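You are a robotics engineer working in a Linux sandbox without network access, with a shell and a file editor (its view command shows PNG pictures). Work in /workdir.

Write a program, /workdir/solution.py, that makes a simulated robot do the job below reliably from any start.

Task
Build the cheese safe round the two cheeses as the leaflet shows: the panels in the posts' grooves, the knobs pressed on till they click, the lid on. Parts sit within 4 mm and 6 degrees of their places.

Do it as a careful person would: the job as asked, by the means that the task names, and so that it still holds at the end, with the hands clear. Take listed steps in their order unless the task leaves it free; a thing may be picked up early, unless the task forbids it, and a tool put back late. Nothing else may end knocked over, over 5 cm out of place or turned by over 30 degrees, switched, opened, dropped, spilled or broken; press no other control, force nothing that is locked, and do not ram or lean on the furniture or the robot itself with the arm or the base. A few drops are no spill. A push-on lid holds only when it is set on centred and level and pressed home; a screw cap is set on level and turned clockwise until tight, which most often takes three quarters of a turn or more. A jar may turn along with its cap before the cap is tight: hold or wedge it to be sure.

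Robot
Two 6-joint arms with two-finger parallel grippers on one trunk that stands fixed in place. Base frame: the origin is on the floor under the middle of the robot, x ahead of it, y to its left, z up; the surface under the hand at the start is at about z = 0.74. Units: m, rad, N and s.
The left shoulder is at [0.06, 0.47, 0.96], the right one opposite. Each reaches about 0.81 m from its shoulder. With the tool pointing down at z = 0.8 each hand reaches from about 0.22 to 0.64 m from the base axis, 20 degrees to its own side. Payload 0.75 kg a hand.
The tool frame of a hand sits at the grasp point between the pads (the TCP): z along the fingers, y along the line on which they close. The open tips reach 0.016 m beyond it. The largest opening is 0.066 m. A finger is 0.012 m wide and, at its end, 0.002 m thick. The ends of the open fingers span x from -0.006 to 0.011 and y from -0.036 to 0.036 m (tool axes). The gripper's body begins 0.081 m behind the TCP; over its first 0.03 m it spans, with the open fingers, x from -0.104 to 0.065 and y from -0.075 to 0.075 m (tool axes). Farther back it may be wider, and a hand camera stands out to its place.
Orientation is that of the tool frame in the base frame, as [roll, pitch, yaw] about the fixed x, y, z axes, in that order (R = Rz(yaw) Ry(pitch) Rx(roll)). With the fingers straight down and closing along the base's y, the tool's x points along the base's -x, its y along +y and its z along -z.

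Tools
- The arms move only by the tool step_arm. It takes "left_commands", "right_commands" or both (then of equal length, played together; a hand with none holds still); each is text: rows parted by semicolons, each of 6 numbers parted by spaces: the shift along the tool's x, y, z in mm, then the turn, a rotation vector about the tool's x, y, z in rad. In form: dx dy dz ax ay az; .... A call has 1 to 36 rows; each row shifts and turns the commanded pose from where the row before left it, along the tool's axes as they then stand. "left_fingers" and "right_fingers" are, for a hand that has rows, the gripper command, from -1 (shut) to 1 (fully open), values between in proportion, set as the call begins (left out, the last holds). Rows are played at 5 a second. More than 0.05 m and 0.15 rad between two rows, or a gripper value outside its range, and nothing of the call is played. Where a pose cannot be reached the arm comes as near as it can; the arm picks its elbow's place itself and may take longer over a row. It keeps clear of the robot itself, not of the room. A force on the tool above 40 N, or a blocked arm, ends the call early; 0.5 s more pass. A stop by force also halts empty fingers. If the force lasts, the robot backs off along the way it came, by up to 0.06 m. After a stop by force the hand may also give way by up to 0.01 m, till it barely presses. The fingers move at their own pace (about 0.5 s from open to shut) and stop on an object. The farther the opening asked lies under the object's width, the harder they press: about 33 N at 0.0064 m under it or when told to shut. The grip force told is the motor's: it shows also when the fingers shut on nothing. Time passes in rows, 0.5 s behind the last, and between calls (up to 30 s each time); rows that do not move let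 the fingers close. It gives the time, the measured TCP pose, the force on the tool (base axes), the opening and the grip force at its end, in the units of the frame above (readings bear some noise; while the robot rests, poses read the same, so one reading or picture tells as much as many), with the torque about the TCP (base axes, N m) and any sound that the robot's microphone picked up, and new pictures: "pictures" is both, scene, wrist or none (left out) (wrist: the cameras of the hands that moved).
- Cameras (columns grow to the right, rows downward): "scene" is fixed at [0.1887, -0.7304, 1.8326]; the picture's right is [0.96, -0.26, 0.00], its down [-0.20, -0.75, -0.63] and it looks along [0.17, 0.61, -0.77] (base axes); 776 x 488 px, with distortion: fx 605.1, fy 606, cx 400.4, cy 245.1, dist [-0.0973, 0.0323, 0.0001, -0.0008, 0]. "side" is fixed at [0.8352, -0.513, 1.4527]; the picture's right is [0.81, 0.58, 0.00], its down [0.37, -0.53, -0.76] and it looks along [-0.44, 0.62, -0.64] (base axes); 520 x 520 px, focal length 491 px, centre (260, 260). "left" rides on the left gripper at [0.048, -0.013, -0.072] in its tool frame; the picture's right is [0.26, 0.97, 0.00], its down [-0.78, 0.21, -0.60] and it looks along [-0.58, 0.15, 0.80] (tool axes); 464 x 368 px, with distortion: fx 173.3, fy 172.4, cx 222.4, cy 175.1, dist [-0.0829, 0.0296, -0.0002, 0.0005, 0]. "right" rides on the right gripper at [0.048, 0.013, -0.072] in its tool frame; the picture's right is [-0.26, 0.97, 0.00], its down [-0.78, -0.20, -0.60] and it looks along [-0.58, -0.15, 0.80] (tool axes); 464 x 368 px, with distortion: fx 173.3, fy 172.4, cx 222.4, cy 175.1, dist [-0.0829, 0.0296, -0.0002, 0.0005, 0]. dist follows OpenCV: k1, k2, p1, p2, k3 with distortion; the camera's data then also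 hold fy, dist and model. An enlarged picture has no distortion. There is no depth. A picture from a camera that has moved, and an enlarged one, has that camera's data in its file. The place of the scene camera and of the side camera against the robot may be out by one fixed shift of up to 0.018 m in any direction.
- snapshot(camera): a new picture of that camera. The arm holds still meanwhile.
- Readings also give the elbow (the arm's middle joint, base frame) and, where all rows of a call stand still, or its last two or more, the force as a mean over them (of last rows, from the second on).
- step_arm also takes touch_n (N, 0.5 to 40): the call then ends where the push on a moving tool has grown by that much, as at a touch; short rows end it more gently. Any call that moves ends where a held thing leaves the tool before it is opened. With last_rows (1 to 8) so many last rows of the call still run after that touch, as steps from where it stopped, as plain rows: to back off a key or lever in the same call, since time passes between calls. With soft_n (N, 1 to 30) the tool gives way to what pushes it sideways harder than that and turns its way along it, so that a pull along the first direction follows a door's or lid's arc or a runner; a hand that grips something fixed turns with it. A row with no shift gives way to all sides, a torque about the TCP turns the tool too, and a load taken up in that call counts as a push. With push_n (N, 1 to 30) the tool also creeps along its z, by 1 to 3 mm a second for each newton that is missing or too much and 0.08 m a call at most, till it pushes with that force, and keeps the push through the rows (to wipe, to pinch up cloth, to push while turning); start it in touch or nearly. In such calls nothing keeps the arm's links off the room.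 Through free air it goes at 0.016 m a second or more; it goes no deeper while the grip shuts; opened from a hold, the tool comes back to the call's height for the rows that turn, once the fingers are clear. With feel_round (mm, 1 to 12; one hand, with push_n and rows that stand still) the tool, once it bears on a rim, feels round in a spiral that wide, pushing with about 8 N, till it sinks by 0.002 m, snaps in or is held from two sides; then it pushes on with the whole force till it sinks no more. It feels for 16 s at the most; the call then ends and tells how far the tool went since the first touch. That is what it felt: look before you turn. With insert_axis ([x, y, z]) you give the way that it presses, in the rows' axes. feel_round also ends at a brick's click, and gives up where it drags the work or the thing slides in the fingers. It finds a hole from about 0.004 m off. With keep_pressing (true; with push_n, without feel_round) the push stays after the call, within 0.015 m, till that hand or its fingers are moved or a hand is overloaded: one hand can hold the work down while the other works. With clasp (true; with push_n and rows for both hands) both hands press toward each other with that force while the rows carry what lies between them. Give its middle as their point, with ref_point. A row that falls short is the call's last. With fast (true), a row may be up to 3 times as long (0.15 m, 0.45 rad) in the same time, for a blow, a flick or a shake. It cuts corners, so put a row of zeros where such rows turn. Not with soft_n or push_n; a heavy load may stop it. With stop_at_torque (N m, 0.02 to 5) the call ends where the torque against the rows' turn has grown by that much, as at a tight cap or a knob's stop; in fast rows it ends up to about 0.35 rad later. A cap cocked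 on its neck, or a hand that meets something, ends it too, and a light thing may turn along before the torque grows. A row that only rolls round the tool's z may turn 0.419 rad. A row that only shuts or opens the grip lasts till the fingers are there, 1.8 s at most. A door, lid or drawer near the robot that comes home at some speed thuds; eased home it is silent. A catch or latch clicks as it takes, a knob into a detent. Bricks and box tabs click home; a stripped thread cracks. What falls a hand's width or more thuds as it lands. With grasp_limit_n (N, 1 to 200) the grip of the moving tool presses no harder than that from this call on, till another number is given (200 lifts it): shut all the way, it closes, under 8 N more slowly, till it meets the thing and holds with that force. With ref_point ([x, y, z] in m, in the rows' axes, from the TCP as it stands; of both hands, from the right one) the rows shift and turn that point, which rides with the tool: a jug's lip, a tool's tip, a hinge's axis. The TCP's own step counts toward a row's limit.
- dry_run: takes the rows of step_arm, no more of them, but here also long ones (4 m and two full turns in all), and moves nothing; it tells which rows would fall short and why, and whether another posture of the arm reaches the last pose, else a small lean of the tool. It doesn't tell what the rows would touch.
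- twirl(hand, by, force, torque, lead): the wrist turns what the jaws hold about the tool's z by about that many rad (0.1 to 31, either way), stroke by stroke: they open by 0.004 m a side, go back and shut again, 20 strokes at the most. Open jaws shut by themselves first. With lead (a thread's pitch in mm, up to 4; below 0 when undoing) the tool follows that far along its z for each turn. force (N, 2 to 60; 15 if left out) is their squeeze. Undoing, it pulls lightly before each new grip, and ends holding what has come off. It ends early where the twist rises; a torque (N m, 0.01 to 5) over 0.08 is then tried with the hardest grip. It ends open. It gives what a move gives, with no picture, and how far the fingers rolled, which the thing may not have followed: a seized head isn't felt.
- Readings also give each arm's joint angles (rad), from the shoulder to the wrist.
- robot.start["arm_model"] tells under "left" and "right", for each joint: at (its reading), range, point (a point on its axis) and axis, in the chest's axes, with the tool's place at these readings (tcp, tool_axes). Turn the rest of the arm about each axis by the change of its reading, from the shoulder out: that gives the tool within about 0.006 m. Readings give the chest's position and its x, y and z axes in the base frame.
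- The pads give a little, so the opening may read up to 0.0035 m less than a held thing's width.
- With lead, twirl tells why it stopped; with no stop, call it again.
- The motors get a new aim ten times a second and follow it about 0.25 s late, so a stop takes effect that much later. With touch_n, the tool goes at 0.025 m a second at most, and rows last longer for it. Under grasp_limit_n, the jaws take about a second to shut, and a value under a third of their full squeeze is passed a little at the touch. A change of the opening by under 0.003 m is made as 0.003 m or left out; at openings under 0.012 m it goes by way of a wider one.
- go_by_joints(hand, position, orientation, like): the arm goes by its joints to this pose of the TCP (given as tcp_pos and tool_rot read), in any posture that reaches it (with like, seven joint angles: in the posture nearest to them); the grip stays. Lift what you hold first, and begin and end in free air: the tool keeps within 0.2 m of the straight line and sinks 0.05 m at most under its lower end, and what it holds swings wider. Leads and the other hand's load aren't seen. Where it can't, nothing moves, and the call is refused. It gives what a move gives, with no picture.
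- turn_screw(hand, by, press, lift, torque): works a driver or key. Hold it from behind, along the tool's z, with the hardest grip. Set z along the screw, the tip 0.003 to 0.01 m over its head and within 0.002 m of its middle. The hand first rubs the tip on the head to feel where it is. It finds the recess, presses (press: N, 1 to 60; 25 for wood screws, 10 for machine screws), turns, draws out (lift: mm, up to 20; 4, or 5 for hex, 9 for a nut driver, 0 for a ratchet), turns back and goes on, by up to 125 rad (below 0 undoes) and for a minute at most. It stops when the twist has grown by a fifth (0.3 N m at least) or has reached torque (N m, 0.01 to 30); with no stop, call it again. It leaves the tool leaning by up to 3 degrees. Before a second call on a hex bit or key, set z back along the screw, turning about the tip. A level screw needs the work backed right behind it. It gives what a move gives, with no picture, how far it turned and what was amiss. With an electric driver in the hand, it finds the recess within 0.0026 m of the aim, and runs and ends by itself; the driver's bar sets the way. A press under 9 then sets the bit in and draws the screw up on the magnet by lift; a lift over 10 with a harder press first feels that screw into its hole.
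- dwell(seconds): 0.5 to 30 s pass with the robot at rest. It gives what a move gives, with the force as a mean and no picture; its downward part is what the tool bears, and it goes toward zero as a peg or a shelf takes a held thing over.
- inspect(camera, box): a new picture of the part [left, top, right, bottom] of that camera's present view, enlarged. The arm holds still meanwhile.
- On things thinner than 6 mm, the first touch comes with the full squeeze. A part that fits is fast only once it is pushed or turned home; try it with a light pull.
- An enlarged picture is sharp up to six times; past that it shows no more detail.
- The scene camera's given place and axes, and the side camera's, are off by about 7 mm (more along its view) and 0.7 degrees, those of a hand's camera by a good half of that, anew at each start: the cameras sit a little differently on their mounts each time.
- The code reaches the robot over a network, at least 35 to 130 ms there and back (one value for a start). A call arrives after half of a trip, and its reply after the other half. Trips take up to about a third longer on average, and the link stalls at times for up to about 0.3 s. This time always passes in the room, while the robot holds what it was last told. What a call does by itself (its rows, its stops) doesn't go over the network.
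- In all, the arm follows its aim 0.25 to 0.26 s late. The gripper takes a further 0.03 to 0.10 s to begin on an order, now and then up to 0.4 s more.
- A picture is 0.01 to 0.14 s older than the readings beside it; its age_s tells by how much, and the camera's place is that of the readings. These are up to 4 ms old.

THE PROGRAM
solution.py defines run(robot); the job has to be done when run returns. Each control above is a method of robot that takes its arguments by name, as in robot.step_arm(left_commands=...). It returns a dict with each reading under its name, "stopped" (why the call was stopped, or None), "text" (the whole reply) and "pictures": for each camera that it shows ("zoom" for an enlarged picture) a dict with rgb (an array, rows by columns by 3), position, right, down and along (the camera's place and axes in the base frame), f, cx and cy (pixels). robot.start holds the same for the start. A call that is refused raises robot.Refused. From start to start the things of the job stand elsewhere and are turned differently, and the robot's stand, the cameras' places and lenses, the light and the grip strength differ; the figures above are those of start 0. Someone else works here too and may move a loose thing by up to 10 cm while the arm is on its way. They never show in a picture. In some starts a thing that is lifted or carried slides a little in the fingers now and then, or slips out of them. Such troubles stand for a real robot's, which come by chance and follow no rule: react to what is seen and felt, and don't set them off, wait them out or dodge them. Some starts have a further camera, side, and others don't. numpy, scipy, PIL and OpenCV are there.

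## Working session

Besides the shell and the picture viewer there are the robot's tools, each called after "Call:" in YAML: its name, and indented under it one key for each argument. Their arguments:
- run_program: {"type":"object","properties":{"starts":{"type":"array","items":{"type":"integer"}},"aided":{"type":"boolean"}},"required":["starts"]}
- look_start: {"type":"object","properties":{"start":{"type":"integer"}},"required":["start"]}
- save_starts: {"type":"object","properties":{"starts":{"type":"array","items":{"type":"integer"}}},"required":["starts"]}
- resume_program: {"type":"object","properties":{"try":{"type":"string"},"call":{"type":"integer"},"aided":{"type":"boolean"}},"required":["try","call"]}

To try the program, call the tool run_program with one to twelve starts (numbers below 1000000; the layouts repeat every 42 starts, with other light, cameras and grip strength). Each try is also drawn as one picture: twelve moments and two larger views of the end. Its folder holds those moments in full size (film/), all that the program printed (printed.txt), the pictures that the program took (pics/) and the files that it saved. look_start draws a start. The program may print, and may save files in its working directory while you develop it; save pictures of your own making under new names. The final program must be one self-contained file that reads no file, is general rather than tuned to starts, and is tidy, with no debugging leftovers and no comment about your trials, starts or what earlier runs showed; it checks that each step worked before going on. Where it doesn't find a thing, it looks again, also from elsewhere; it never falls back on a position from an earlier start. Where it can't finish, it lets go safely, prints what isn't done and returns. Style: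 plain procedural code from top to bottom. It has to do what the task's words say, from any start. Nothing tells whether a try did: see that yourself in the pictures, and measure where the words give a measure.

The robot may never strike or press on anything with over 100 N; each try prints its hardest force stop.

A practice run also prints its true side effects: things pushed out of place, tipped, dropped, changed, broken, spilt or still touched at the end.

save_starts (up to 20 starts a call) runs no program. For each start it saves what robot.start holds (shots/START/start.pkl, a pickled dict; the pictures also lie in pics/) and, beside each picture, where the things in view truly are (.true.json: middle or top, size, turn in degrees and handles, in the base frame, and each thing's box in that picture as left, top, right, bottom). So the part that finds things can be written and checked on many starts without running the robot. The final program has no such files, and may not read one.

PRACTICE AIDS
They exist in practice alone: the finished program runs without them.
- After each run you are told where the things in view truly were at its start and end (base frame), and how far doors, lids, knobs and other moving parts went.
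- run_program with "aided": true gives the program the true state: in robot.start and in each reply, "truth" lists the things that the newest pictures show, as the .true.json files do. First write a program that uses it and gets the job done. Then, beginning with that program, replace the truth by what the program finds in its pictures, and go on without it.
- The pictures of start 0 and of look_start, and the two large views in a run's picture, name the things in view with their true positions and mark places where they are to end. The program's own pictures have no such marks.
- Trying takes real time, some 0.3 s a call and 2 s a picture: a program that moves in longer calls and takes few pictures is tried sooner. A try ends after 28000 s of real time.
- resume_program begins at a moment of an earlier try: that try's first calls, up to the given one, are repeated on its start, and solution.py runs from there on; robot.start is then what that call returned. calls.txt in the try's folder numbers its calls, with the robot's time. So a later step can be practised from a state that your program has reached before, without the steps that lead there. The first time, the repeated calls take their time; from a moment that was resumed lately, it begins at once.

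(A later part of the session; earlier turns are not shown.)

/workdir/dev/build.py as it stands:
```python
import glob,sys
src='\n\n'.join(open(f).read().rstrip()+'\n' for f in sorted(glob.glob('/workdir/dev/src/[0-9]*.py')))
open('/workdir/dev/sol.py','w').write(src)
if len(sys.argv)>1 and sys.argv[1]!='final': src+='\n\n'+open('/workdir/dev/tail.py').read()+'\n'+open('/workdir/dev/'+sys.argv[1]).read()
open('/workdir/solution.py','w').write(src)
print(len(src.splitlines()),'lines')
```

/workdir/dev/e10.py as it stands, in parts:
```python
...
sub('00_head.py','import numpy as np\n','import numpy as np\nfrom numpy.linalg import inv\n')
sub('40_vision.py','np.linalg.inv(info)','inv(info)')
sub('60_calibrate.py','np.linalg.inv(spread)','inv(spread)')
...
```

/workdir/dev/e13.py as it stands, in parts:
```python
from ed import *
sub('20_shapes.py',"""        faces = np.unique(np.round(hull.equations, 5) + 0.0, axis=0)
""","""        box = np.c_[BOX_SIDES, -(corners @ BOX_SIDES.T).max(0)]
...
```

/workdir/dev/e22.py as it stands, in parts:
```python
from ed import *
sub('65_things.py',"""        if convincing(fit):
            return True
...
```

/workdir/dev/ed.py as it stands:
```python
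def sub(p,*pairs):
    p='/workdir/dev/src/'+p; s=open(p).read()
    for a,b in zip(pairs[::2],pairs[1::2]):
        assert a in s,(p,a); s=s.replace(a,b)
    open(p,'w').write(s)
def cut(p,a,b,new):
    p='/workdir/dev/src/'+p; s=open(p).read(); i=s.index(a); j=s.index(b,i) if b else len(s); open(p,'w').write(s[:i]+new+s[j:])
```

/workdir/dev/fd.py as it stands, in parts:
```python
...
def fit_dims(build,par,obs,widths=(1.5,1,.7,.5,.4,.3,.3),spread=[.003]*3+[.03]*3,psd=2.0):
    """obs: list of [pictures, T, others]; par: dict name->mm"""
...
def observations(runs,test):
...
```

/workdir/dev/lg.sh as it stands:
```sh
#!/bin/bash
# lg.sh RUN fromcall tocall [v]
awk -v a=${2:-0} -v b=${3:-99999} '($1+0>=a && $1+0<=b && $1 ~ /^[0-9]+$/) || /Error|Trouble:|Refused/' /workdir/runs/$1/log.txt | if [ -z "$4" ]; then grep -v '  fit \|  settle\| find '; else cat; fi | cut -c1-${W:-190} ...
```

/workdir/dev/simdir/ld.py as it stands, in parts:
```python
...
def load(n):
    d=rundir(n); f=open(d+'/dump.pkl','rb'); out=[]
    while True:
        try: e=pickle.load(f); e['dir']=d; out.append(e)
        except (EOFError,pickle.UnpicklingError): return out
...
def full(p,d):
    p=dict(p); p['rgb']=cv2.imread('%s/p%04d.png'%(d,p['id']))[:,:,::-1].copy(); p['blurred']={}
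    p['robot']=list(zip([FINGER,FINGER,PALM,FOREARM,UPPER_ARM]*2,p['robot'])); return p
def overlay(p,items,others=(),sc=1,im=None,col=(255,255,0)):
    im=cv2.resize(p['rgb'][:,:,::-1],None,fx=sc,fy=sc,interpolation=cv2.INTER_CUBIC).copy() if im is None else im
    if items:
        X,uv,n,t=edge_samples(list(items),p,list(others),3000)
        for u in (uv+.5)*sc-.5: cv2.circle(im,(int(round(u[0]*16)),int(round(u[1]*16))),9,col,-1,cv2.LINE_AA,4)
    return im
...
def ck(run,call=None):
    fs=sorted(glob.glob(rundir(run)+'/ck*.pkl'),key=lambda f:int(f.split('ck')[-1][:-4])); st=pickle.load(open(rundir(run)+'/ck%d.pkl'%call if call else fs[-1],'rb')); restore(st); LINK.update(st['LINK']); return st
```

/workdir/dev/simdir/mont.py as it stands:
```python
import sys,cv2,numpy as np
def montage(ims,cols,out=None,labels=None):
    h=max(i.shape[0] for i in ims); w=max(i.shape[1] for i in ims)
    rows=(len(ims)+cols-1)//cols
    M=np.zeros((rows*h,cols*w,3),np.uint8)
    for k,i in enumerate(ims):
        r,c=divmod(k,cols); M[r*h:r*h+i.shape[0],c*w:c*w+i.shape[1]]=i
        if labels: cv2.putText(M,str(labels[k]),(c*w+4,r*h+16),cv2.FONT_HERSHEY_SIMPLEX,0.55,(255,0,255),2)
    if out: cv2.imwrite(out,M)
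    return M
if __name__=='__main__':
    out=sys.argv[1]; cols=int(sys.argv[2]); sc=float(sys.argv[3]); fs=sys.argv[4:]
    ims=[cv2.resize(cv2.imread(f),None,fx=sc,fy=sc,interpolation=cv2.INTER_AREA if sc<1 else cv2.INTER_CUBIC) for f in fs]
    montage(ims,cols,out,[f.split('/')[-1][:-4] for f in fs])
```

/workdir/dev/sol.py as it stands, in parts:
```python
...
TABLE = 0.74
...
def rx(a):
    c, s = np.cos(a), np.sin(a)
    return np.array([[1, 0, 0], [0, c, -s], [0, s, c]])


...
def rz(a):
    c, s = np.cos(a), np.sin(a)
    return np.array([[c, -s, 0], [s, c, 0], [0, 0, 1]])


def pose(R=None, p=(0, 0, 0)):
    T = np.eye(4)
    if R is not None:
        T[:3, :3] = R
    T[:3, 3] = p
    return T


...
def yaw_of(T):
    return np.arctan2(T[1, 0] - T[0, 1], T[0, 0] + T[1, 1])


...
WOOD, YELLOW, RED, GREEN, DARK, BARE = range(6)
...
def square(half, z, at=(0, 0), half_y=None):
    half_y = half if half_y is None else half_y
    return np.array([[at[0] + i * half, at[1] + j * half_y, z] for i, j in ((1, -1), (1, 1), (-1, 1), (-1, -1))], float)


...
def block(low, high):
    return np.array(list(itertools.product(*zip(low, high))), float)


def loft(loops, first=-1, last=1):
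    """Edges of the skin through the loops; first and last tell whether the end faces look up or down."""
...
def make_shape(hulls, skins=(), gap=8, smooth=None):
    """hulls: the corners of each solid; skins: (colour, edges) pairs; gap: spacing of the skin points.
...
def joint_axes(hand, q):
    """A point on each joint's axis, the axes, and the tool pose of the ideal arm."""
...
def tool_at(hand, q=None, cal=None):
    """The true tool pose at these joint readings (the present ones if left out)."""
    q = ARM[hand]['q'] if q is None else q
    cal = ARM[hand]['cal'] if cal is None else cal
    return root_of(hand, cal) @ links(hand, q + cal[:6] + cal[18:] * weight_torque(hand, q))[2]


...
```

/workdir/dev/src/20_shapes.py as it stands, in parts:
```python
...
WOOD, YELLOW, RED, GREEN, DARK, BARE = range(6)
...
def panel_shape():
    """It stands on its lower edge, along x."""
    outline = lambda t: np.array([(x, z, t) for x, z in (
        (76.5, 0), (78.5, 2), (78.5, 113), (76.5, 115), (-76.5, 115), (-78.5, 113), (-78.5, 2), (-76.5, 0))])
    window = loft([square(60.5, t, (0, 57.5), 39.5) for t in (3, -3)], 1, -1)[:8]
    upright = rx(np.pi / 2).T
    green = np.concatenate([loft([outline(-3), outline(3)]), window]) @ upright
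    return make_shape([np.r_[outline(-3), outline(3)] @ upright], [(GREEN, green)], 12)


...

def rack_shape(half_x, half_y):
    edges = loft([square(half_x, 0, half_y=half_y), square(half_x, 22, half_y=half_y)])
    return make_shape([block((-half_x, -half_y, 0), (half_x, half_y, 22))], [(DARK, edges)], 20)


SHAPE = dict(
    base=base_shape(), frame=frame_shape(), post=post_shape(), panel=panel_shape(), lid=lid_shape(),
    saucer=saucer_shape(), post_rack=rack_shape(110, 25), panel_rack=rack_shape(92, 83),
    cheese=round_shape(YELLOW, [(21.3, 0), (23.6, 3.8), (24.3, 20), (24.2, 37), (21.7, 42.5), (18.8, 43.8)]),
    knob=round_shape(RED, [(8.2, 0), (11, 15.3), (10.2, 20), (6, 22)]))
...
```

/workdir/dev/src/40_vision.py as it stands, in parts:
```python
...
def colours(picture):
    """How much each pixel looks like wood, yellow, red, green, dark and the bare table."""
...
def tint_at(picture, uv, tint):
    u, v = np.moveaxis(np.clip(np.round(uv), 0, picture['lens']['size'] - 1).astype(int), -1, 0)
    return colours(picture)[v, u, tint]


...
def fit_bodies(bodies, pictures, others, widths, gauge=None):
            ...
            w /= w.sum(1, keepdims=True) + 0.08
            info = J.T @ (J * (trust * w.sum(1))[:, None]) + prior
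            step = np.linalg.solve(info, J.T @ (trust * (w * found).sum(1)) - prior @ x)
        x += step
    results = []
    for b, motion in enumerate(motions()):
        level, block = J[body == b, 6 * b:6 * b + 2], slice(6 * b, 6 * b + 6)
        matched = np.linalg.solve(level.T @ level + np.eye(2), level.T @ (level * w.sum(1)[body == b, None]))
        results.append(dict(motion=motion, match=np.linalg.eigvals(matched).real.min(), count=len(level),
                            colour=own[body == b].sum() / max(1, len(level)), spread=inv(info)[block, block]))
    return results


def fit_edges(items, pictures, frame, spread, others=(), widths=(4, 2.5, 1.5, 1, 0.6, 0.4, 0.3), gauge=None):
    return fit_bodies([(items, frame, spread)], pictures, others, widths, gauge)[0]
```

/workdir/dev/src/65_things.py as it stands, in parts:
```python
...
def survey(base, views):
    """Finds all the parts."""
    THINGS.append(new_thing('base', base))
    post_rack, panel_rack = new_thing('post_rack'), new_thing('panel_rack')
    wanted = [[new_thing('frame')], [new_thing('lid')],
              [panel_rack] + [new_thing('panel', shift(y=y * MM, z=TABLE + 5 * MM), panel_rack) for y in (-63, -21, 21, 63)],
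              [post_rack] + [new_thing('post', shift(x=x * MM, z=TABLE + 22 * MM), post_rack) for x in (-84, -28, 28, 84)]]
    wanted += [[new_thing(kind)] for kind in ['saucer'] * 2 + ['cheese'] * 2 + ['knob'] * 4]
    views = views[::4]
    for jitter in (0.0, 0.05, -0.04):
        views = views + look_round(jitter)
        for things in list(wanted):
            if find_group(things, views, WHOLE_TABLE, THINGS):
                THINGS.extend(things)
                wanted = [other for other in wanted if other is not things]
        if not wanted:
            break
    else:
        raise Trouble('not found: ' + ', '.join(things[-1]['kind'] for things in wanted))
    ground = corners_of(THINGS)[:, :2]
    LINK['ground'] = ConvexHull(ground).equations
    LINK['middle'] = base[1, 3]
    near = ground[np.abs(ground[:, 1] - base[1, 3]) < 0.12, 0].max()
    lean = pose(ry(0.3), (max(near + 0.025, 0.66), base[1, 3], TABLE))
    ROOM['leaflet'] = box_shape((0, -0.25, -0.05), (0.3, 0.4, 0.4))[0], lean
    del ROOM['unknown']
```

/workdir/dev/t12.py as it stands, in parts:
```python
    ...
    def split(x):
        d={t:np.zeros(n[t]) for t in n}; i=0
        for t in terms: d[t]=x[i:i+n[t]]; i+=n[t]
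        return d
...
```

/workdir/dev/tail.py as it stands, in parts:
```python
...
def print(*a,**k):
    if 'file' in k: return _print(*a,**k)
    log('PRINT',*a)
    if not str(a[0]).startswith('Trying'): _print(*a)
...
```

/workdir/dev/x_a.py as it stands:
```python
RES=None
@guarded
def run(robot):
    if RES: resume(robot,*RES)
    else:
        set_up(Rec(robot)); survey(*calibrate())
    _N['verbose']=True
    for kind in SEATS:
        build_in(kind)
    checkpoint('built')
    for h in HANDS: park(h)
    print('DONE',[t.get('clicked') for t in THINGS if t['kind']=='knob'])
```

View /workdir/dev/m1.png

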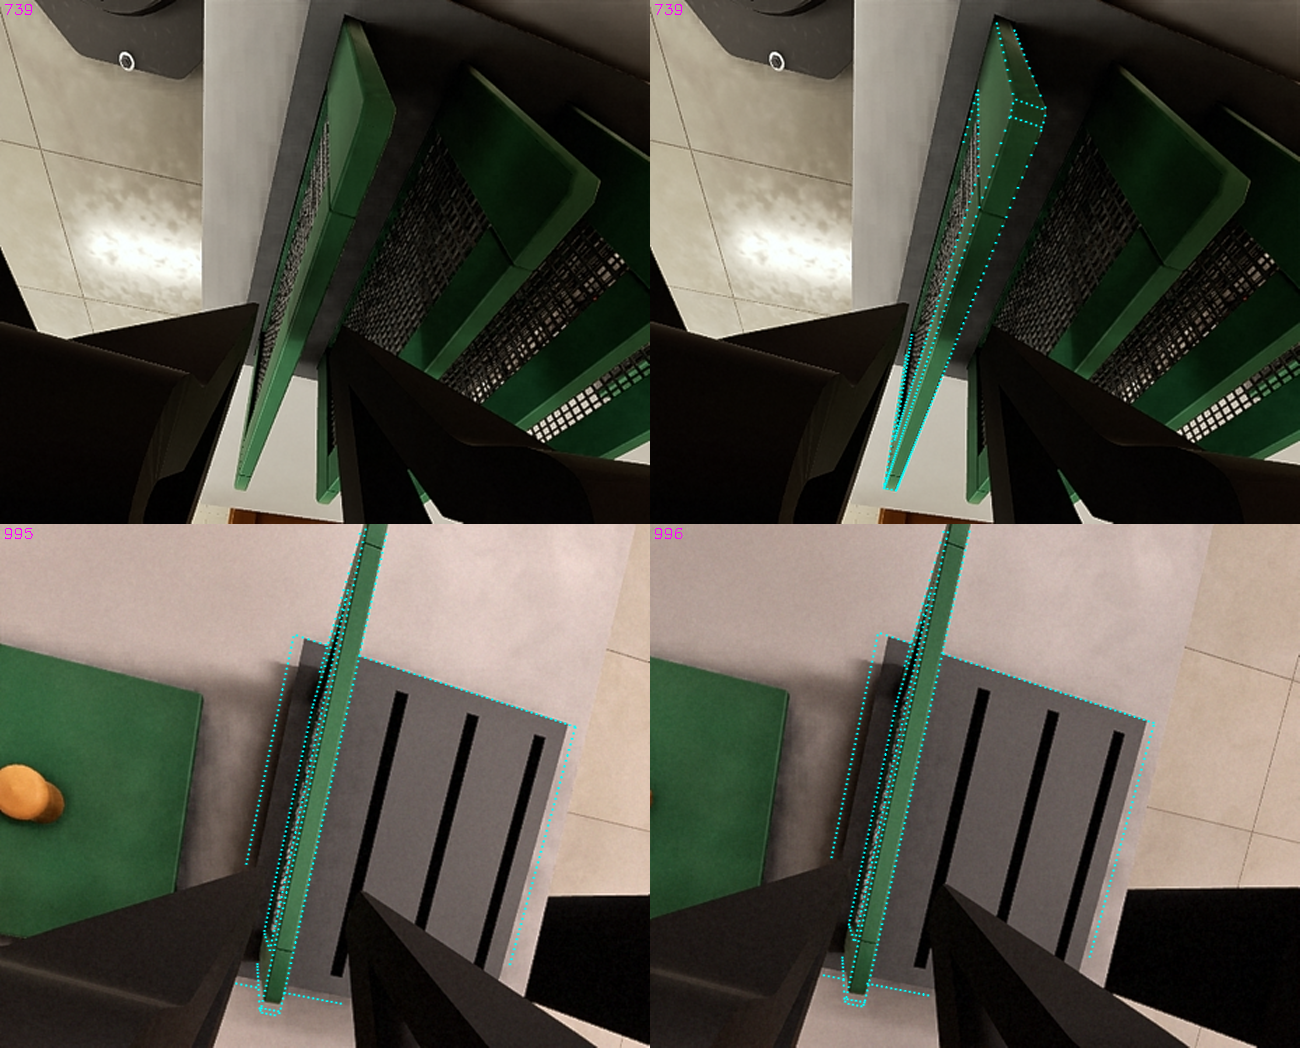

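```bash
cd /workdir/dev && cat fd.py t24.py | head -70
```

```text
from ld import *
def fit_dims(build,par,obs,widths=(1.5,1,.7,.5,.4,.3,.3),spread=[.003]*3+[.03]*3,psd=2.0):
    """obs: list of [pictures, T, others]; par: dict name->mm"""
    names=list(par); x=np.array([par[n] for n in names],float); x0=x.copy(); n=len(x)
    for w in widths:
        S=build(**dict(zip(names,x))); dE=[(build(**dict(zip(names,x+.05*np.eye(n)[i])))['edges'][:,:2]-S['edges'][:,:2])/.05 for i in range(n)]
        H=np.eye(n)/psd**2; g=-(x-x0)/psd**2; ms=[]
        for o in obs:
            pics,T,ot=o; r=fit_edges([(S,T)],pics,T,spread,ot,(w*1.5,w),pics[0]['name']); T=o[1]=r['motion']@T; ms.append((r['match'],r['colour']))
            Js=[];Fs=[];Ws=[]; m=n+6+2*len(pics)
            for ip,p in enumerate(pics):
                X,uv,nr,t=edge_samples([(S,T)],p,ot,1500)
                if len(X)<12: continue
                L=apply(inv(T),X); A,B=S['edges'][:,0],S['edges'][:,1]; d=B-A; f=np.clip(((L[:,None]-A)*d).sum(2)/np.maximum((d*d).sum(1),1e-12),0,1)
                k=norm(A+f[...,None]*d-L[:,None]).argmin(1); f=f[np.arange(len(k)),k][:,None]
                seen=apply(inv(p['pose']),X); sc=p['lens']['f'][0]/seen[:,2:]; sig=max(.8,w*MM*np.median(sc)); fo,we=edge_candidates(p,uv,nr,t,sig)
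                push=(np.c_[nr,-(nr*seen[:,:2]).sum(1)/seen[:,2]]*sc)@p['pose'][:3,:3].T@T[:3,:3]; J=np.zeros((len(X),m))
                for i in range(n): J[:,i]=(push*(dE[i][k,0]*(1-f)+dE[i][k,1]*f)).sum(1)
                J[:,n:n+6]=np.c_[push,np.cross(L,push)]; J[:,n+6+2*ip:n+8+2*ip]=nr*sc
                Js.append(J/sig);Fs.append(fo/sig);Ws.append(we)
            if not Js: continue
            J,F,W=map(np.concatenate,(Js,Fs,Ws)); W=W*np.exp(-.5*F**2); W/=W.sum(1,keepdims=True)+.08
            I=J.T@(J*W.sum(1)[:,None])/6; b=J.T@(W*F).sum(1)/6; I[n:,n:]+=np.diag(1/np.r_[spread,[.001]*(2*len(pics))]**2)
            K=I[:n,n:]@np.linalg.inv(I[n:,n:]); H+=I[:n,:n]-K@I[n:,:n]; g+=b[:n]-K@b[n:]
        x=x+np.linalg.solve(H,g)*1.3
    print({k:round(float(v),2) for k,v in zip(names,x)},np.sqrt(np.diag(np.linalg.inv(H))),'match/colour',np.median(ms,0)); return build(**dict(zip(names,x)))
def observations(runs,test):
    out=[]
    for run in runs:
        D=load(run); ck=sorted(glob.glob(rundir(run)+'/ck*.pkl')); st=pickle.load(open(ck[0],'rb')); restore(st)
        for e in D:
            if e['tag']=='fit' and test(e):
                pics=[full(p,e['dir']) for p in e['pics']]
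                for p in pics: colours(p)
                out.append([pics,e['res']['motion']@e['items'][0][1],[(SHAPE[k],T) for k,T in e['others']]+[(SHAPE[k],e['res']['motion']@T) for k,T in e['items'][1:]]])
    return out
from fd import *
def build(rf,a,ri,ro,rh,fl,wall,blk,top,mouth,half):
    W = lambda z: np.concatenate(fourfold([[(wall, -blk, z), (wall, blk, z), (blk, blk, z)]]))
    wood = [loft([square(half, 0), square(half, top)]), loft([W(top), W(fl)], 1)]
    wood += fourfold([loft([square(mouth, top, (85, 85)), square(7.4, top-2, (85, 85))], 1)[:4]])
    rings = [lathe([(ro, rf), (ro, rh), (ri, rh), (ri, rf)], (b, b), -1,-1) for b in (a, -a)]
    hulls = [block((-half, -half, 0), (half, half, fl))]+fourfold([block((wall, -70, 0), (half, 70, top)), block((blk, blk, 0), (half, half, top))])
    return make_shape(hulls, [(WOOD, e) for e in wood] + [(GREEN, e) for e in rings], 200,GREEN)
obs=observations(['011_start5','011_start31'],lambda e:e['items'][0][0]=='base' and (e['call']<110 and e['widths']==(2.5, 1.5, 1, 0.6, 0.4, 0.3, 0.3) and e['res']['match']>.5 or e['gauge']=='left'))
print(len(obs)); obs=obs[::2]+obs[-1:]
S=fit_dims(build,dict(rf=10,a=31,ri=31.3,ro=34.8,rh=13.6,fl=10,wall=76.5,blk=69.5,top=28,mouth=9.4,half=100),obs)
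montage([overlay(p,[(S,o[1])],o[2],460/p['rgb'].shape[1]*1.35) for o in (obs[0],obs[-1]) for p in o[0]][:4],3,'m1.png')

def sau(r0,z1,r1,z2,r2,z3,r3,z4,r4,z5,r5):
    s=make_shape([block((0,0,-20),(1,1,-19))],[(RED,lathe([(r0,0),(r0,z1),(r1,z1+.5),(r2,z2),(r3,z3),(r4,z4),(r5,z5)]))],smooth=RED); s['planes']=SHAPE['saucer']['planes']; s['balls']=SHAPE['saucer']['balls']; return s
obs=observations(['011_start5','011_start31'],lambda e:e['items'][0][0]=='saucer' and e['gauge']=='left' and e['res']['colour']>.8)
S=fit_dims(sau,dict(r0=30,z1=4,r1=29.5,z2=19.3,r2=35,z3=20.5,r3=33.3,z4=19.3,r4=31.6,z5=4,r5=26.7),obs)
```

```bash
cd /workdir/dev && cat > t45.py <<'EOF'
from fd import *
def rack(hx,hy,h,sl,sw,pitch):
    e=[loft([square(hx,0,half_y=hy),square(hx,h,half_y=hy)])]+[loft([square(sl,h,(0,y*pitch),sw),square(sl,5,(0,y*pitch),sw)],1)[:4] for y in (-1.5,-.5,.5,1.5)]
    return make_shape([block((-hx,-hy,0),(hx,hy,h))],[(DARK,x) for x in e],200)
def prack(hx,hy,h,m,pitch):
    e=[loft([square(hx,0,half_y=hy),square(hx,h,half_y=hy)])]+[loft([square(m,h,(x*pitch,0)),square(m-2,h-2,(x*pitch,0))],1)[:4] for x in (-1.5,-.5,.5,1.5)]
    return make_shape([block((-hx,-hy,0),(hx,hy,h))],[(DARK,x) for x in e],200)
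runs=['017_start10','017_start3','017_start7']
o=observations(runs,lambda e:e['items'][0][0]=='panel_rack' and e['gauge'] and len(e['items'])<=3 and len(e['pics'])==2)[::2][:12]
print(len(o)); S=fit_dims(rack,dict(hx=91,hy=78,h=22,sl=80,sw=3.5,pitch=42),o,(3,2.5,2,1.5,1,.7,.5,.4,.3),psd=3)
ims=[overlay(p,[(S,x[1])],x[2],460/p['rgb'].shape[1]*.93) for x in (o[0],o[len(o)//2],o[-1]) for p in x[0][-1:]]
o=observations(runs,lambda e:e['items'][0][0]=='post_rack' and e['gauge'] and len(e['items'])<=3 and len(e['pics'])==2)
print(len(o)); S=fit_dims(prack,dict(hx=110,hy=25,h=22,m=9,pitch=56),o,(3,2.5,2,1.5,1,.7,.5,.4,.3),psd=3)
ims+=[overlay(p,[(S,x[1])],x[2],460/p['rgb'].shape[1]*.93) for x in (o[0],o[len(o)//2],o[-1]) for p in x[0][-1:]]
montage(ims,3,'m1.png')
EOF
python t45.py
```

```text
12
{'hx': 93.39, 'hy': 80.79, 'h': 12.85, 'sl': 81.91, 'sw': -3.34, 'pitch': 43.51} [0.45 0.38 0.88 0.41 0.03 0.21] match/colour [0.77 0.73]
6
{'hx': 107.63, 'hy': 26.7, 'h': 21.37, 'm': 6.98, 'pitch': 54.88} [0.77 0.21 1.33 0.08 0.4 ] match/colour [0.65 0.42]
```

View /workdir/dev/m1.png

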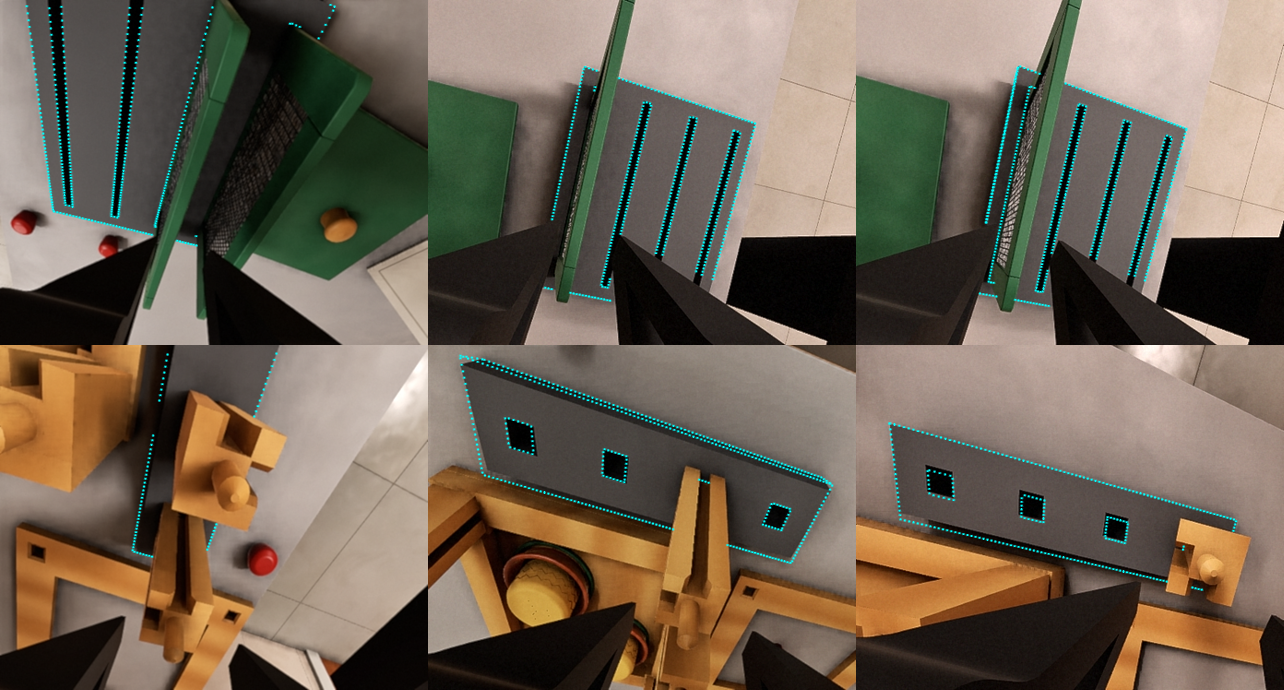

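```bash
cd /workdir/dev && cat > t45.py <<'EOF'
from fd import *
def rack(hx,hy,h,sl,sw,pitch=42):
    e=[loft([square(hx,0,half_y=hy),square(hx,h,half_y=hy)])]+[loft([square(sl,h,(0,y*pitch),sw),square(sl,5,(0,y*pitch),sw)],1)[:4] for y in (-1.5,-.5,.5,1.5)]
    return make_shape([block((-hx,-hy,0),(hx,hy,h))],[(DARK,x) for x in e],200)
def prack(hx,hy,h,m,pitch=56):
    e=[loft([square(hx,0,half_y=hy),square(hx,h,half_y=hy)])]+[loft([square(m,h,(x*pitch,0)),square(m-2,h-2,(x*pitch,0))],1)[:4] for x in (-1.5,-.5,.5,1.5)]
    return make_shape([block((-hx,-hy,0),(hx,hy,h))],[(DARK,x) for x in e],200)
runs=['017_start10','017_start3','017_start7','017_start4']
o=observations(runs,lambda e:e['items'][0][0]=='panel_rack' and e['gauge'] and len(e['items'])<=3 and len(e['pics'])==2)[::2][:12]
for x in o: x[1]=pose(rz(yaw_of(x[1])),(*x[1][:2,3],TABLE))
print(len(o)); S=fit_dims(rack,dict(hx=90,hy=78,h=21,sl=79.5,sw=3.5),o,(3,2,1.5,1,.7,.5,.4,.3),[.003,.003,.0005,.003,.003,.03],psd=3); print([round(x[1][2,3]*1000-740,1) for x in o])
o=observations(runs,lambda e:e['items'][0][0]=='post_rack' and e['gauge'] and len(e['items'])<=3 and len(e['pics'])==2)
for x in o: x[1]=pose(rz(yaw_of(x[1])),(*x[1][:2,3],TABLE))
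print(len(o)); S=fit_dims(prack,dict(hx=109,hy=25,h=21,m=7.4),o,(3,2,1.5,1,.7,.5,.4,.3),[.003,.003,.0005,.003,.003,.03],psd=3); print([round(x[1][2,3]*1000-740,1) for x in o])
def panel(hx,hz,t,cx,cz,wx,wz):
    outline = lambda t: np.array([(x, z, t) for x, z in ((hx-cx, 0), (hx, cz), (hx, hz-cz), (hx-cx, hz), (cx-hx, hz), (-hx, hz-cz), (-hx, cz), (cx-hx, 0))])
    window = loft([square(wx, s, (0, hz/2), wz) for s in (t, -t)], 1, -1)[:8]
    upright = rx(np.pi / 2).T
    return make_shape([np.r_[outline(-t), outline(t)] @ upright], [(GREEN, np.concatenate([loft([outline(-t), outline(t)]), window]) @ upright)], 200)
o=observations(runs[:2],lambda e:e['items'][0][0]=='panel' and e['gauge'] and len(e['pics'])>=2 and e['res']['match']>.6)[::4][:14]
print(len(o)); S=fit_dims(panel,dict(hx=78.5,hz=115,t=3,cx=2,cz=2,wx=60.5,wz=39.5),o)
EOF
python t45.py
```

```text
12
{'hx': 89.74, 'hy': 80.87, 'h': 22.1, 'sl': 78.73, 'sw': 0.01} [0.08 0.07 0.2  1.21 0.02] match/colour [0.73 0.43]
[np.float64(1.5), np.float64(1.7), np.float64(2.6), np.float64(0.1), np.float64(0.0), np.float64(0.1), np.float64(0.1), np.float64(0.1), np.float64(-0.2), np.float64(0.0), np.float64(0.1), np.float64(-0.1)]
8
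{'hx': 108.77, 'hy': 26.53, 'h': 22.07, 'm': 6.26} [0.14 0.05 0.27 0.05] match/colour [0.66 0.42]
[np.float64(-0.6), np.float64(1.6), np.float64(-0.7), np.float64(2.1), np.float64(0.3), np.float64(-0.2), np.float64(-0.5), np.float64(0.2)]
14
{'hx': 77.96, 'hz': 114.64, 't': 2.77, 'cx': 2.14, 'cz': 2.38, 'wx': 60.39, 'wz': 39.56} [0.03 0.05 0.01 0.07 0.1  0.03 0.03] match/colour [0.85 0.92]
```

```bash
cd /workdir/dev && cat > e23.py <<'EOF'
from ed import *
sub('40_vision.py',"""    return colours(picture)[v, u, tint]
""","""    return colours(picture)[v, u, tint] + 0.8 * (tint == DARK) * colours(picture)[v, u, BARE]
""")
sub('20_shapes.py',"""        (76.5, 0), (78.5, 2), (78.5, 113), (76.5, 115), (-76.5, 115), (-78.5, 113), (-78.5, 2), (-76.5, 0))])
    window = loft([square(60.5, t, (0, 57.5), 39.5) for t in (3, -3)], 1, -1)[:8]
""","""        (76, 0.2), (78.1, 2.5), (78.1, 112.5), (76, 114.8), (-76, 114.8), (-78.1, 112.5), (-78.1, 2.5), (-76, 0.2))])
    window = loft([square(60.4, t, (0, 57.5), 39.5) for t in (2.8, -2.8)], 1, -1)[:8]
""","loft([outline(-3), outline(3)]), window])","loft([outline(-2.8), outline(2.8)]), window])","np.r_[outline(-3), outline(3)] @ upright","np.r_[outline(-2.8), outline(2.8)] @ upright")
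EOF
python e23.py; python build.py x_a.py; python t45.py 2>&1 | grep -v np.float | head -4
```

```text
2189 lines
12
{'hx': 89.86, 'hy': 77.87, 'h': 22.41, 'sl': 78.91, 'sw': 3.26} [0.07 0.05 0.18 0.11 0.02] match/colour [0.9  0.84]
8
{'hx': 109.93, 'hy': 25.09, 'h': 21.85, 'm': 7.53} [0.12 0.04 0.25 0.04] match/colour [0.88 0.83]
```

```bash
cd /workdir/dev && cat > e24.py <<'EOF'
from ed import *
cut('20_shapes.py',"def rack_shape","SHAPE = dict(",'''def rack_shape(half_x, half_y, slots, slot_x, slot_y):
    edges = [loft([square(half_x, 0, half_y=half_y), square(half_x, 22, half_y=half_y)])]
    edges += [loft([square(slot_x, z, at, slot_y) for z in (22, 5)], 1)[:4] for at in slots]
    return make_shape([block((-half_x, -half_y, 0), (half_x, half_y, 22))], [(DARK, e) for e in edges], 20)


POST_SLOTS = [(x, 0) for x in (-84, -28, 28, 84)]
PANEL_SLOTS = [(0, y) for y in (-63, -21, 21, 63)]
''')
sub('20_shapes.py',"post_rack=rack_shape(110, 25), panel_rack=rack_shape(92, 83),","post_rack=rack_shape(110, 25, POST_SLOTS, 7.5, 7.5),\n    panel_rack=rack_shape(90, 78, PANEL_SLOTS, 79, 3.3),")
sub('65_things.py',"for y in (-63, -21, 21, 63)]","for _, y in PANEL_SLOTS]","for x in (-84, -28, 28, 84)]","for x, _ in POST_SLOTS]")
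sub('40_vision.py',"""match=np.linalg.eigvals(matched).real.min(), count=len(level),
""","""match=np.linalg.eigvals(matched).real.min(), count=len(level),
                            share=w[body == b].sum() / max(1, len(level)),
""")
EOF
python e24.py; python build.py x_a.py; cat > t46.py <<'EOF'
from ld import *
import collections
R=collections.defaultdict(list)
for run in sys.argv[2:]:
    D=load(run); ck(run)
    for e in D:
        if e['tag']=='fit' and e['items'][0][0] in sys.argv[1].split(',') and e['gauge']:
            pics=[full(p,e['dir']) for p in e['pics']]
            r=fit_edges([(SHAPE[k],T) for k,T in e['items']],pics,e['frame'],e['spread'],[(SHAPE[k],T) for k,T in e['others']],e['widths'],e['gauge'])
            R[e['items'][0][0],len(pics)>1].append((r['match'],r['share'],r['colour'],r['count'],e['res']['match'],int(run.split('start')[1]),e['call']))
for k,v in R.items():
    v=np.array(sorted(v)); print(k,len(v),'median',np.median(v[:,:5],0)); print(v[:5])
EOF
python t46.py panel,panel_rack,post,post_rack 017_start7 017_start8 017_start6
```

```text
2194 lines
('post_rack', False) 24 median [  0.83   0.85   0.95 507.     0.84]
[[  0.77   0.82   0.94 385.     0.79   6.   455.  ]
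 [  0.79   0.84   0.95 480.     0.79   7.   533.  ]
 [  0.79   0.83   0.95 501.     0.79   6.   463.  ]
 [  0.8    0.83   0.93 691.     0.79   6.   451.  ]
 [  0.8    0.82   0.95 390.     0.8    7.   525.  ]]
('post', False) 36 median [  0.88   0.9    0.99 482.     0.88]
[[  0.72   0.74   0.96 402.     0.72   6.   464.  ]
 [  0.73   0.76   0.98 417.     0.73   7.   534.  ]
 [  0.73   0.75   0.97 387.     0.73   8.   510.  ]
 [  0.76   0.78   0.94 403.     0.76   6.   460.  ]
 [  0.78   0.79   0.97 396.     0.78   6.   456.  ]]
('post_rack', True) 12 median [   0.87    0.89    0.97 1049.      0.87]
[[   0.82    0.87    0.97  939.      0.82    8.    611.  ]
 [   0.82    0.85    0.96 1159.      0.84    6.    516.  ]
 [   0.86    0.89    0.93 1324.      0.86    7.    636.  ]
 [   0.87    0.87    0.95  970.      0.88    6.    563.  ]
 [   0.87    0.88    0.97 1141.      0.87    8.    560.  ]]
('post', True) 76 median [   0.87    0.87    0.95 1314.5     0.86]
[[   0.83    0.83    0.92 1408.      0.83    6.    497.  ]
 [   0.83    0.84    0.94 1704.      0.83    6.    509.  ]
 [   0.83    0.84    0.91 1045.      0.83    6.    528.  ]
 [   0.83    0.86    0.94  910.      0.83    8.    553.  ]
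 [   0.83    0.84    0.93 1402.      0.83    6.    489.  ]]
('panel_rack', True) 51 median [   0.79    0.86    0.86 1054.      0.58]
[[   0.63    0.7     0.71 1137.      0.5     6.    953.  ]
 [   0.63    0.7     0.72 1138.      0.53    6.    917.  ]
 [   0.63    0.7     0.72 1139.      0.49    6.    950.  ]
 [   0.63    0.71    0.72 1123.      0.5     6.   1019.  ]
 [   0.64    0.71    0.71 1135.      0.53    6.    920.  ]]
('panel', False) 46 median [  0.54   0.87   0.95 360.     0.49]
[[   0.14    0.65    0.74  373.      0.1     6.   1052.  ]
 [   0.17    0.67    0.74  370.      0.11    6.    986.  ]
 [   0.18    0.66    0.74  364.      0.15    6.    920.  ]
 [   0.19    0.67    0.75  346.      0.1     6.   1019.  ]
 [   0.31    0.85    0.98  379.      0.27    6.    847.  ]]
('panel_rack', False) 23 median [  0.75   0.85   0.87 489.     0.62]
[[  0.61   0.83   0.89 498.     0.55   6.   884.  ]
 [  0.61   0.83   0.89 498.     0.53   6.   887.  ]
 [  0.61   0.83   0.9  522.     0.57   6.   847.  ]
 [  0.62   0.8    0.85 499.     0.61   7.   934.  ]
 [  0.64   0.84   0.9  522.     0.55   6.   844.  ]]
('panel', True) 138 median [   0.59    0.85    0.89 1214.5     0.57]
[[   0.31    0.59    0.69  979.      0.32    6.    723.  ]
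 [   0.35    0.61    0.72  964.      0.35    6.    723.  ]
 [   0.39    0.82    0.82  984.      0.37    6.    723.  ]
 [   0.42    0.87    0.9  1228.      0.55    7.    962.  ]
 [   0.43    0.87    0.9  1212.      0.47    7.    962.  ]]
```

```bash
cd /workdir; W=140 bash dev/lg.sh 017_start1 340 366 | tail -12; grep -A30 Traceback runs/017_start1/log.txt | grep "line.*, in" | tail -6 | sed 's/.*line/line/'; W=120 bash dev/lg.sh 017_start3 1545 1600 | head -32
```

```text
 342 529 ===== cheese cpu 70 wall 566
 343 544 approach right cheese [ 439.3 -199.5 740.1] tilt 36
 354 558 lower 0.0 [ 0.1 -1.5 -1.1 9.7 -0.2 2.7] F [-3.9 -1.9 5.3]
 357 562 closed 46.7 30.2
 362 565 grip moved 1.4 w 46.7
 362 565 set_down right [320. 176. 740.]
 362 565 PRINT Trying again: out of reach for the right arm.
 362 565 ===== recover cpu 78 wall 600
<run_path>.Trouble: out of reach for the right arm
line 2081, in build_in
line 2120, in g
line 2017, in fetch
line 2120, in g
line 1824, in set_down
line 892, in travel
1548 1974 closed 20.8 33.1
1553 1977 grip moved 1.5 w 20.8
1553 1977 set_into left
1553 1977 ===== set cpu 272 wall 2056
1559 1992 grip moved 1.0 w 20.8
1566 1996 grip moved 0.5 w 20.8
1570 2001 lower 0.0 [ 0.8 0.8 -0.8 -1.3 2.4 0.9] F [ 1.9 -1.2 9.8]
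1578 2006 seated knob [ 0. 0. 0. 0. -0. -0.]
1579 2009 step [572.6 202.5 952.9] F [-14.8 8.5 -1.8] w 0.0
1580 2010 step [569.5 203.9 938.1] F [-3.4 1.9 2.8] w 0.0
1581 2011 step [571.3 202.8 940.9] F [-10.4 5.7 -0.4] w 0.0
1582 2012 step [570.5 203.4 936.1] F [17.3 -7.8 2.6] w 0.0
1583 2013 step [569.7 203.4 935.9] F [15.5 -7.5 4.9] w 0.0
1584 2014 step [568. 204.2 935.8] F [ 4.3 -2.6 5.7] w 0.0
1585 2015 step [566.5 205.1 935.1] F [13.5 -6.9 10.3] w 0.0
1586 2016 step [566.2 205.6 935.3] F [ 8.9 -5.2 11.7] w 0.0
1587 2017 step [564.6 206.9 934.8] F [13.5 -7.4 16.4] w 0.0
1588 2018 step [562.3 208.2 934.4] F [ 5.4 -1.8 16.9] w 0.0
1589 2019 step [561.5 208.6 934.1] F [14.4 -7.2 24.6] w 0.0
1590 2020 step [561.4 209. 933.8] F [13.8 -7.4 27.5] w 0.0
1591 2021 step [559.6 210.3 933.4] F [ 1.4 -0.9 24.6] w 0.0
1592 2021 ! step_arm stopped in row 2 (left hand): the force on the tool passed its limit at 40 N (the readings are f
1592 2022 step [559.4 210.4 933.4] F [-5.1 2.8 -0.6] w 0.3
1593 2022 ! step_arm None | stops so far: 1, the hardest at 40 N
1593 2024 step [573.5 204.1 982.8] F [-11.8 6.1 -4. ] w 0.0
1594 2024 ! step_arm None | stops so far: 1, the hardest at 40 N
1594 2025 step [573.8 204.6 982.7] F [-10.6 5.8 -4. ] w 38.1
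1594 2025 pressed 
1595 2025 ! step_arm None | stops so far: 1, the hardest at 40 N
1599 2026 seated knob [ 0. -0. 0. -0. -0. 0.]
1600 2026 ! step_arm None | stops so far: 1, the hardest at 40 N
1600 2028 step [572.9 204.1 960.8] F [ 4.2 -2.1 2.9] w 0.0
```

```bash
cd /workdir; grep -h "snap\|pressed\|set_into\|lower\|===== knob" runs/017_start3/log.txt | awk '$1>1360' | cut -c1-110 | sed 's/  */ /g' | head -24; grep -h "snap\|pressed\|lower" runs/017_start10/log.txt | awk '$1>1330' | cut -c1-110 | sed 's/  */ /g' | head -24;  W=130 bash dev/lg.sh 017_start3 1595 1599 v | grep fit; cd dev; cat > t47.py <<'EOF'
from ld import *
D=load('017_start3'); ck('017_start3')
np.set_printoptions(precision=1)
for e in D:
    if e['tag']=='step' and 1580<=e['call']<=1591:
        P,A,T=joint_axes('left',e['q']); tau=np.cross(A,T[:3,3]-P)@np.array(e['F'])+A@np.array(e['M'])
        print(e['call'],'q',(e['q']-q0)*1000 if e['call']>1582 else e['q'].round(2),'aim-q',(e['aim']-e['q'])*1000,'tau',-tau,'tilt %.0f'%np.degrees(np.arccos(-T[2,2])))
        if e['call']==1582: q0=e['q']
    if e['tag']=='pic' and e['call'] in (1574,1578,1599,1735): print([t['centre'] for t in e['truth'] if 'knob' in t['name'] or 'frame' in t['name']])
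EOF
python t47.py
```

```text
1363 1781 set_into left
1381 1800 lower 0.0 [-0.8 -0.9 -1.4 -1.3 -1.3 0.1] F [ 0.2 -1.1 6. ]
1397 1814 ! step_arm None | heard: snap
1399 1818 pressed snap
1404 1819 ===== knob cpu 260 wall 1900
1416 1837 lower 0.0 [-1.2 -0.1 0.3 0.2 -4.7 -1.5] F [ 1.6 -2.2 3.9]
1424 1843 set_into left
1441 1861 lower 0.0 [-0.5 -0.8 -1.4 -1.2 -6.9 -0.7] F [ 1.6 -0.7 5.7]
1458 1876 ! step_arm None | heard: snap
1460 1880 pressed snap
1465 1881 ===== knob cpu 266 wall 1964
1476 1896 lower 0.0 [-0.1 -0.3 0.7 2. 4.3 -1.9] F [0.2 0.2 4.7]
1483 1901 set_into left
1501 1927 lower 0.0 [ 1. 0.1 -0.8 0.2 -4.4 1.8] F [13.7 -2.3 14.7]
1520 1945 ! step_arm None | heard: snap
1522 1949 pressed snap
1527 1950 ===== knob cpu 271 wall 2039
1543 1970 lower 0.0 [ 1.8 0.4 0.4 -2.7 -5.4 2.5] F [ 0.2 -1.8 5.2]
1553 1977 set_into left
1570 2001 lower 0.0 [ 0.8 0.8 -0.8 -1.3 2.4 0.9] F [ 1.9 -1.2 9.8]
1594 2025 pressed 
1620 2051 pressed 
1644 2074 pressed 
1663 2100 lower 0.0 [-2.4 0.8 -1.8 -0.8 -9.5 4.7] F [-14.6 -5.7 3.3]
1332 1659 lower 0.0 [-1.2 -0.1 -1.3 -1.3 -2.2 0.3] F [ 8.9 -1.9 13.9]
1347 1673 ! step_arm None | heard: snap
1349 1677 pressed snap
1366 1696 lower 0.0 [-0.3 0.1 -1.1 -0.2 -2.4 -5.9] F [-0.9 0.7 5.2]
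1394 1727 lower 0.0 [-0.1 -0. -1.3 0.3 -2.2 0.8] F [2.7 0.2 8.8]
1406 1738 ! step_arm None | heard: snap
1408 1742 pressed snap
1427 1763 lower 0.0 [ 1.8 5. 2.7 -9.2 15.8 1.2] F [-8.9 24.1 12.9]
1458 1795 lower 0.0 [-0.2 1.1 -1.8 -0.4 -1.3 3. ] F [0.3 0.4 4.6]
1472 1810 ! step_arm None | heard: snap
1474 1814 pressed snap
1517 1864 lower 0.0 [ 1.3 1.2 -0. -3.2 2.8 2.9] F [-8.1 -5.6 4.7]
1537 1889 lower 0.0 [ 1.3 -0.3 0. -3. 0.3 2.9] F [-10.9 -19.7 2.8]
1559 1923 lower 0.0 [ 1.8 1.5 2.5 -4.8 9.7 1. ] F [1.1 0.8 3.7]
1591 1958 lower 0.0 [-0.3 0.7 -0.5 7.2 11.5 0.3] F [18.1 1.2 12.6]
1616 1988 pressed 
1632 2002 ! step_arm None | heard: snap
1634 2006 pressed snap
1651 2021 lower 0.0 [ 2.7 0.4 2.9 1.4 6.9 -5.3] F [-11.4 11.3 5. ]
1687 2069 lower 0.0 [ -2.9 -0.4 -1.7 -0.1 -10.8 -14.7] F [-3.2 -0.6 8.3]
1599 2026 fit base 10 [1596, 1597, 1598, 1599] m0.78 c0.78 n945 [-0.3 0.5 -0.1 0.3 0.2 -1.8]
1599 2026 fit knob 1 [1596, 1597, 1598] m0.91 c0.96 n285 [-0.1 0.7 0.4 -5.1 -1. -5.2]
[[0.485, 0.287, 0.89], [0.569, 0.202, 0.908]]
1580 q [ 0.5  0.6  1.   0.   1.2 -0.1] aim-q [ -3.6   0.1 -15.8   5.4   5.1  -4.1] tau [ 0.   1.5  0.  -0.  -0.7  0. ] tilt 15
1581 q [ 0.5  0.6  1.   0.   1.2 -0.1] aim-q [ -3.4  -3.7 -18.1   7.2   2.1  -9.9] tau [ 0.1 -0.4 -2.7  0.1 -2.2  0. ] tilt 15
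1582 q [ 0.5  0.6  1.   0.   1.2 -0.1] aim-q [ -4.1 -42.3  -5.5   7.   -2.6 -13.1] tau [ 0.7  1.7  5.   0.1  3.5 -0. ] tilt 15
1583 q [-0.2 -2.3  4.5  2.4 -1.1 -5.5] aim-q [ -3.9 -31.3  -3.9   3.4   3.8  -7.6] tau [0.4 3.1 5.6 0.2 3.5 0. ] tilt 15
1584 q [-0.2 -7.  12.5  2.8 -0.5 -5.6] aim-q [ -3.9 -17.9  -5.8   1.8   8.5  -7.6] tau [-0.2  3.6  3.4 -0.1  1.5 -0. ] tilt 15
1585 q [ -0.4 -10.7  20.8   2.6  -0.8  -5.6] aim-q [-3.7 -5.6 -8.   0.7 14.2 -7.5] tau [ 0.1  6.1  6.9 -0.   3.3  0. ] tilt 15
1586 q [  0.  -11.3  20.9   0.    2.1  -5.3] aim-q [-4.1  3.7 -1.9  2.1 16.5 -7.9] tau [-0.2  7.2  6.7 -0.2  2.9 -0. ] tilt 15
1587 q [ -0.  -15.7  29.5  -2.1   2.5  -5.3] aim-q [-4.1 16.8 -4.5  3.  21.5 -7.8] tau [-0.1  9.6  9.1 -0.2  3.7 -0. ] tilt 14
1588 q [ -0.2 -16.   29.2  -2.5  16.6  -5.4] aim-q [-4.  25.7  2.   2.2 12.7 -7.7] tau [0.5 9.9 7.3 0.1 2.  0. ] tilt 14
1589 q [ -0.1 -18.9  35.3  -2.4  14.1  -5.4] aim-q [-4.  37.3  2.   0.9 20.5 -7.7] tau [ 0.2 14.1 11.9 -0.   4.   0. ] tilt 14
1590 q [  0.  -19.   36.4  -4.4  14.2  -5.2] aim-q [-4.2 46.2  7.   1.7 25.7 -7.9] tau [-0.1 15.9 13.  -0.2  4.2  0. ] tilt 13
1591 q [ -0.1 -19.3  36.6  -5.4  25.4  -5.1] aim-q [-4.  55.1 12.9  1.5 19.8 -8. ] tau [-0.1 14.2  9.1 -0.1  1.7  0. ] tilt 13
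[[0.485, 0.287, 0.89], [0.569, 0.202, 0.908]]
```

```bash
cd /workdir; W=120 bash dev/lg.sh 017_start10 165 245 | grep -v "run_path"; W=130 bash dev/lg.sh 017_start10 553 569 v | grep -v "settle\|run_path" | tail -9; cd dev; cat > t48.py <<'EOF'
from ld import *
run,a,b,name=sys.argv[1],int(sys.argv[2]),int(sys.argv[3]),sys.argv[4]
D=load(run); ck(run); last=None
for e in D:
    if a<=e['call']<=b:
        if e['tag']=='step' and '-s' in sys.argv: print(e['call'],'%.0f'%e['t'],e['hand'],(tool_at(e['hand'],e['q'])[:3,3]*1000).round(0),'w%.1f'%(e['w']*1000))
        if e['tag']=='pic':
            s=[(t['centre'],t['yaw'],t.get('tilt')) for t in e['truth'] if name in t['name']]
            if s and s!=last: print(e['call'],s); last=s
EOF
python t48.py 017_start10 180 193 saucer -s;  python t48.py 017_start10 560 570 'hard ch'
```

```text
 170 303 seated saucer [-0.1 1.3 0. 0. 0. -0. ]
 170 303 ===== saucer cpu 28 wall 257
 170 303 approach left saucer [596.5 730. 739.3] tilt 17
 184 321 lower 0.0 [-0.8 -0.3 -0.1 2.8 -1.9 0.8] F [-12. -5.5 4.7]
 186 323 closed 3.0 33.4
 191 326 grip moved 1.6 w 3.0
 191 326 set_into left
 191 326 ===== set cpu 29 wall 274
 192 326 ! step_arm stopped in row 7 (left hand): the held thing left the tool; the commanded pose is now the measur
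 192 329 PRINT Trying again: the left arm was stopped: stopped in row 7 (left hand): the held thing left the tool; the 
 192 329 ===== recover cpu 29 wall 276
 193 330 PRINT Trying again: the saucer has slipped out of the hand.
 193 330 ===== recover cpu 29 wall 277
 197 330 find_again saucer
 215 371 FOUND saucer [583.1 713.7 739.7] lean 0
 215 371 ===== saucer cpu 31 wall 305
 215 371 approach left saucer [583.1 713.7 739.7] tilt 17
 230 389 lower 16.9 [ -2.8 1.9 -16.7 -8.9 -5.4 0.9] F [-12.6 -4.6 3.6]
 231 390 PRINT Trying again: the fingers met something at the saucer.
 231 390 ===== recover cpu 31 wall 320
 235 390 ===== saucer cpu 32 wall 324
 235 390 approach left saucer [582.4 714.5 740.5] tilt 17
 561 814 lower 0.0 [ -3.5 -0.3 -2.6 -0.2 -10.9 1.5] F [-12.2 0.2 1.2]
 569 820 fit base 5 [566, 567, 568, 569] m0.69 c0.77 n1917 [-0.2 -0.2 -0.5 0. 0.2 -0.4]
 569 820 fit cheese 1 [566, 567, 568] m0.80 c0.83 n446 [ 1.8 -3.5 2.3 -21.4 -8.6 -10.7]
 569 820 PRINT Trying again: the cheese does not sit right.
 569 820 ===== recover cpu 94 wall 758
180 317 left [571. 697. 786.] w14.7
181 318 left [571. 697. 786.] w14.7
182 [([0.535, 0.172, 0.76], -86.0, 0), ([0.588, 0.729, 0.75], -146.0, 0)]
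183 320 left [575. 700. 776.] w14.7
184 321 left [576. 701. 766.] w14.7
185 322 left [577. 701. 766.] w3.0
186 323 left [577. 701. 766.] w3.0
187 325 left [576. 701. 798.] w3.0
188 326 left [576. 701. 798.] w3.0
189 [([0.535, 0.172, 0.76], -86.0, 0), ([0.587, 0.729, 0.783], -145.0, 1)]
192 329 left [584. 718. 878.] w0.0
193 330 left [584. 718. 878.] w0.0
566 [([0.553, 0.378, 0.777], 114.0, 0), ([0.49, 0.433, 0.777], -159.0, 0)]
```

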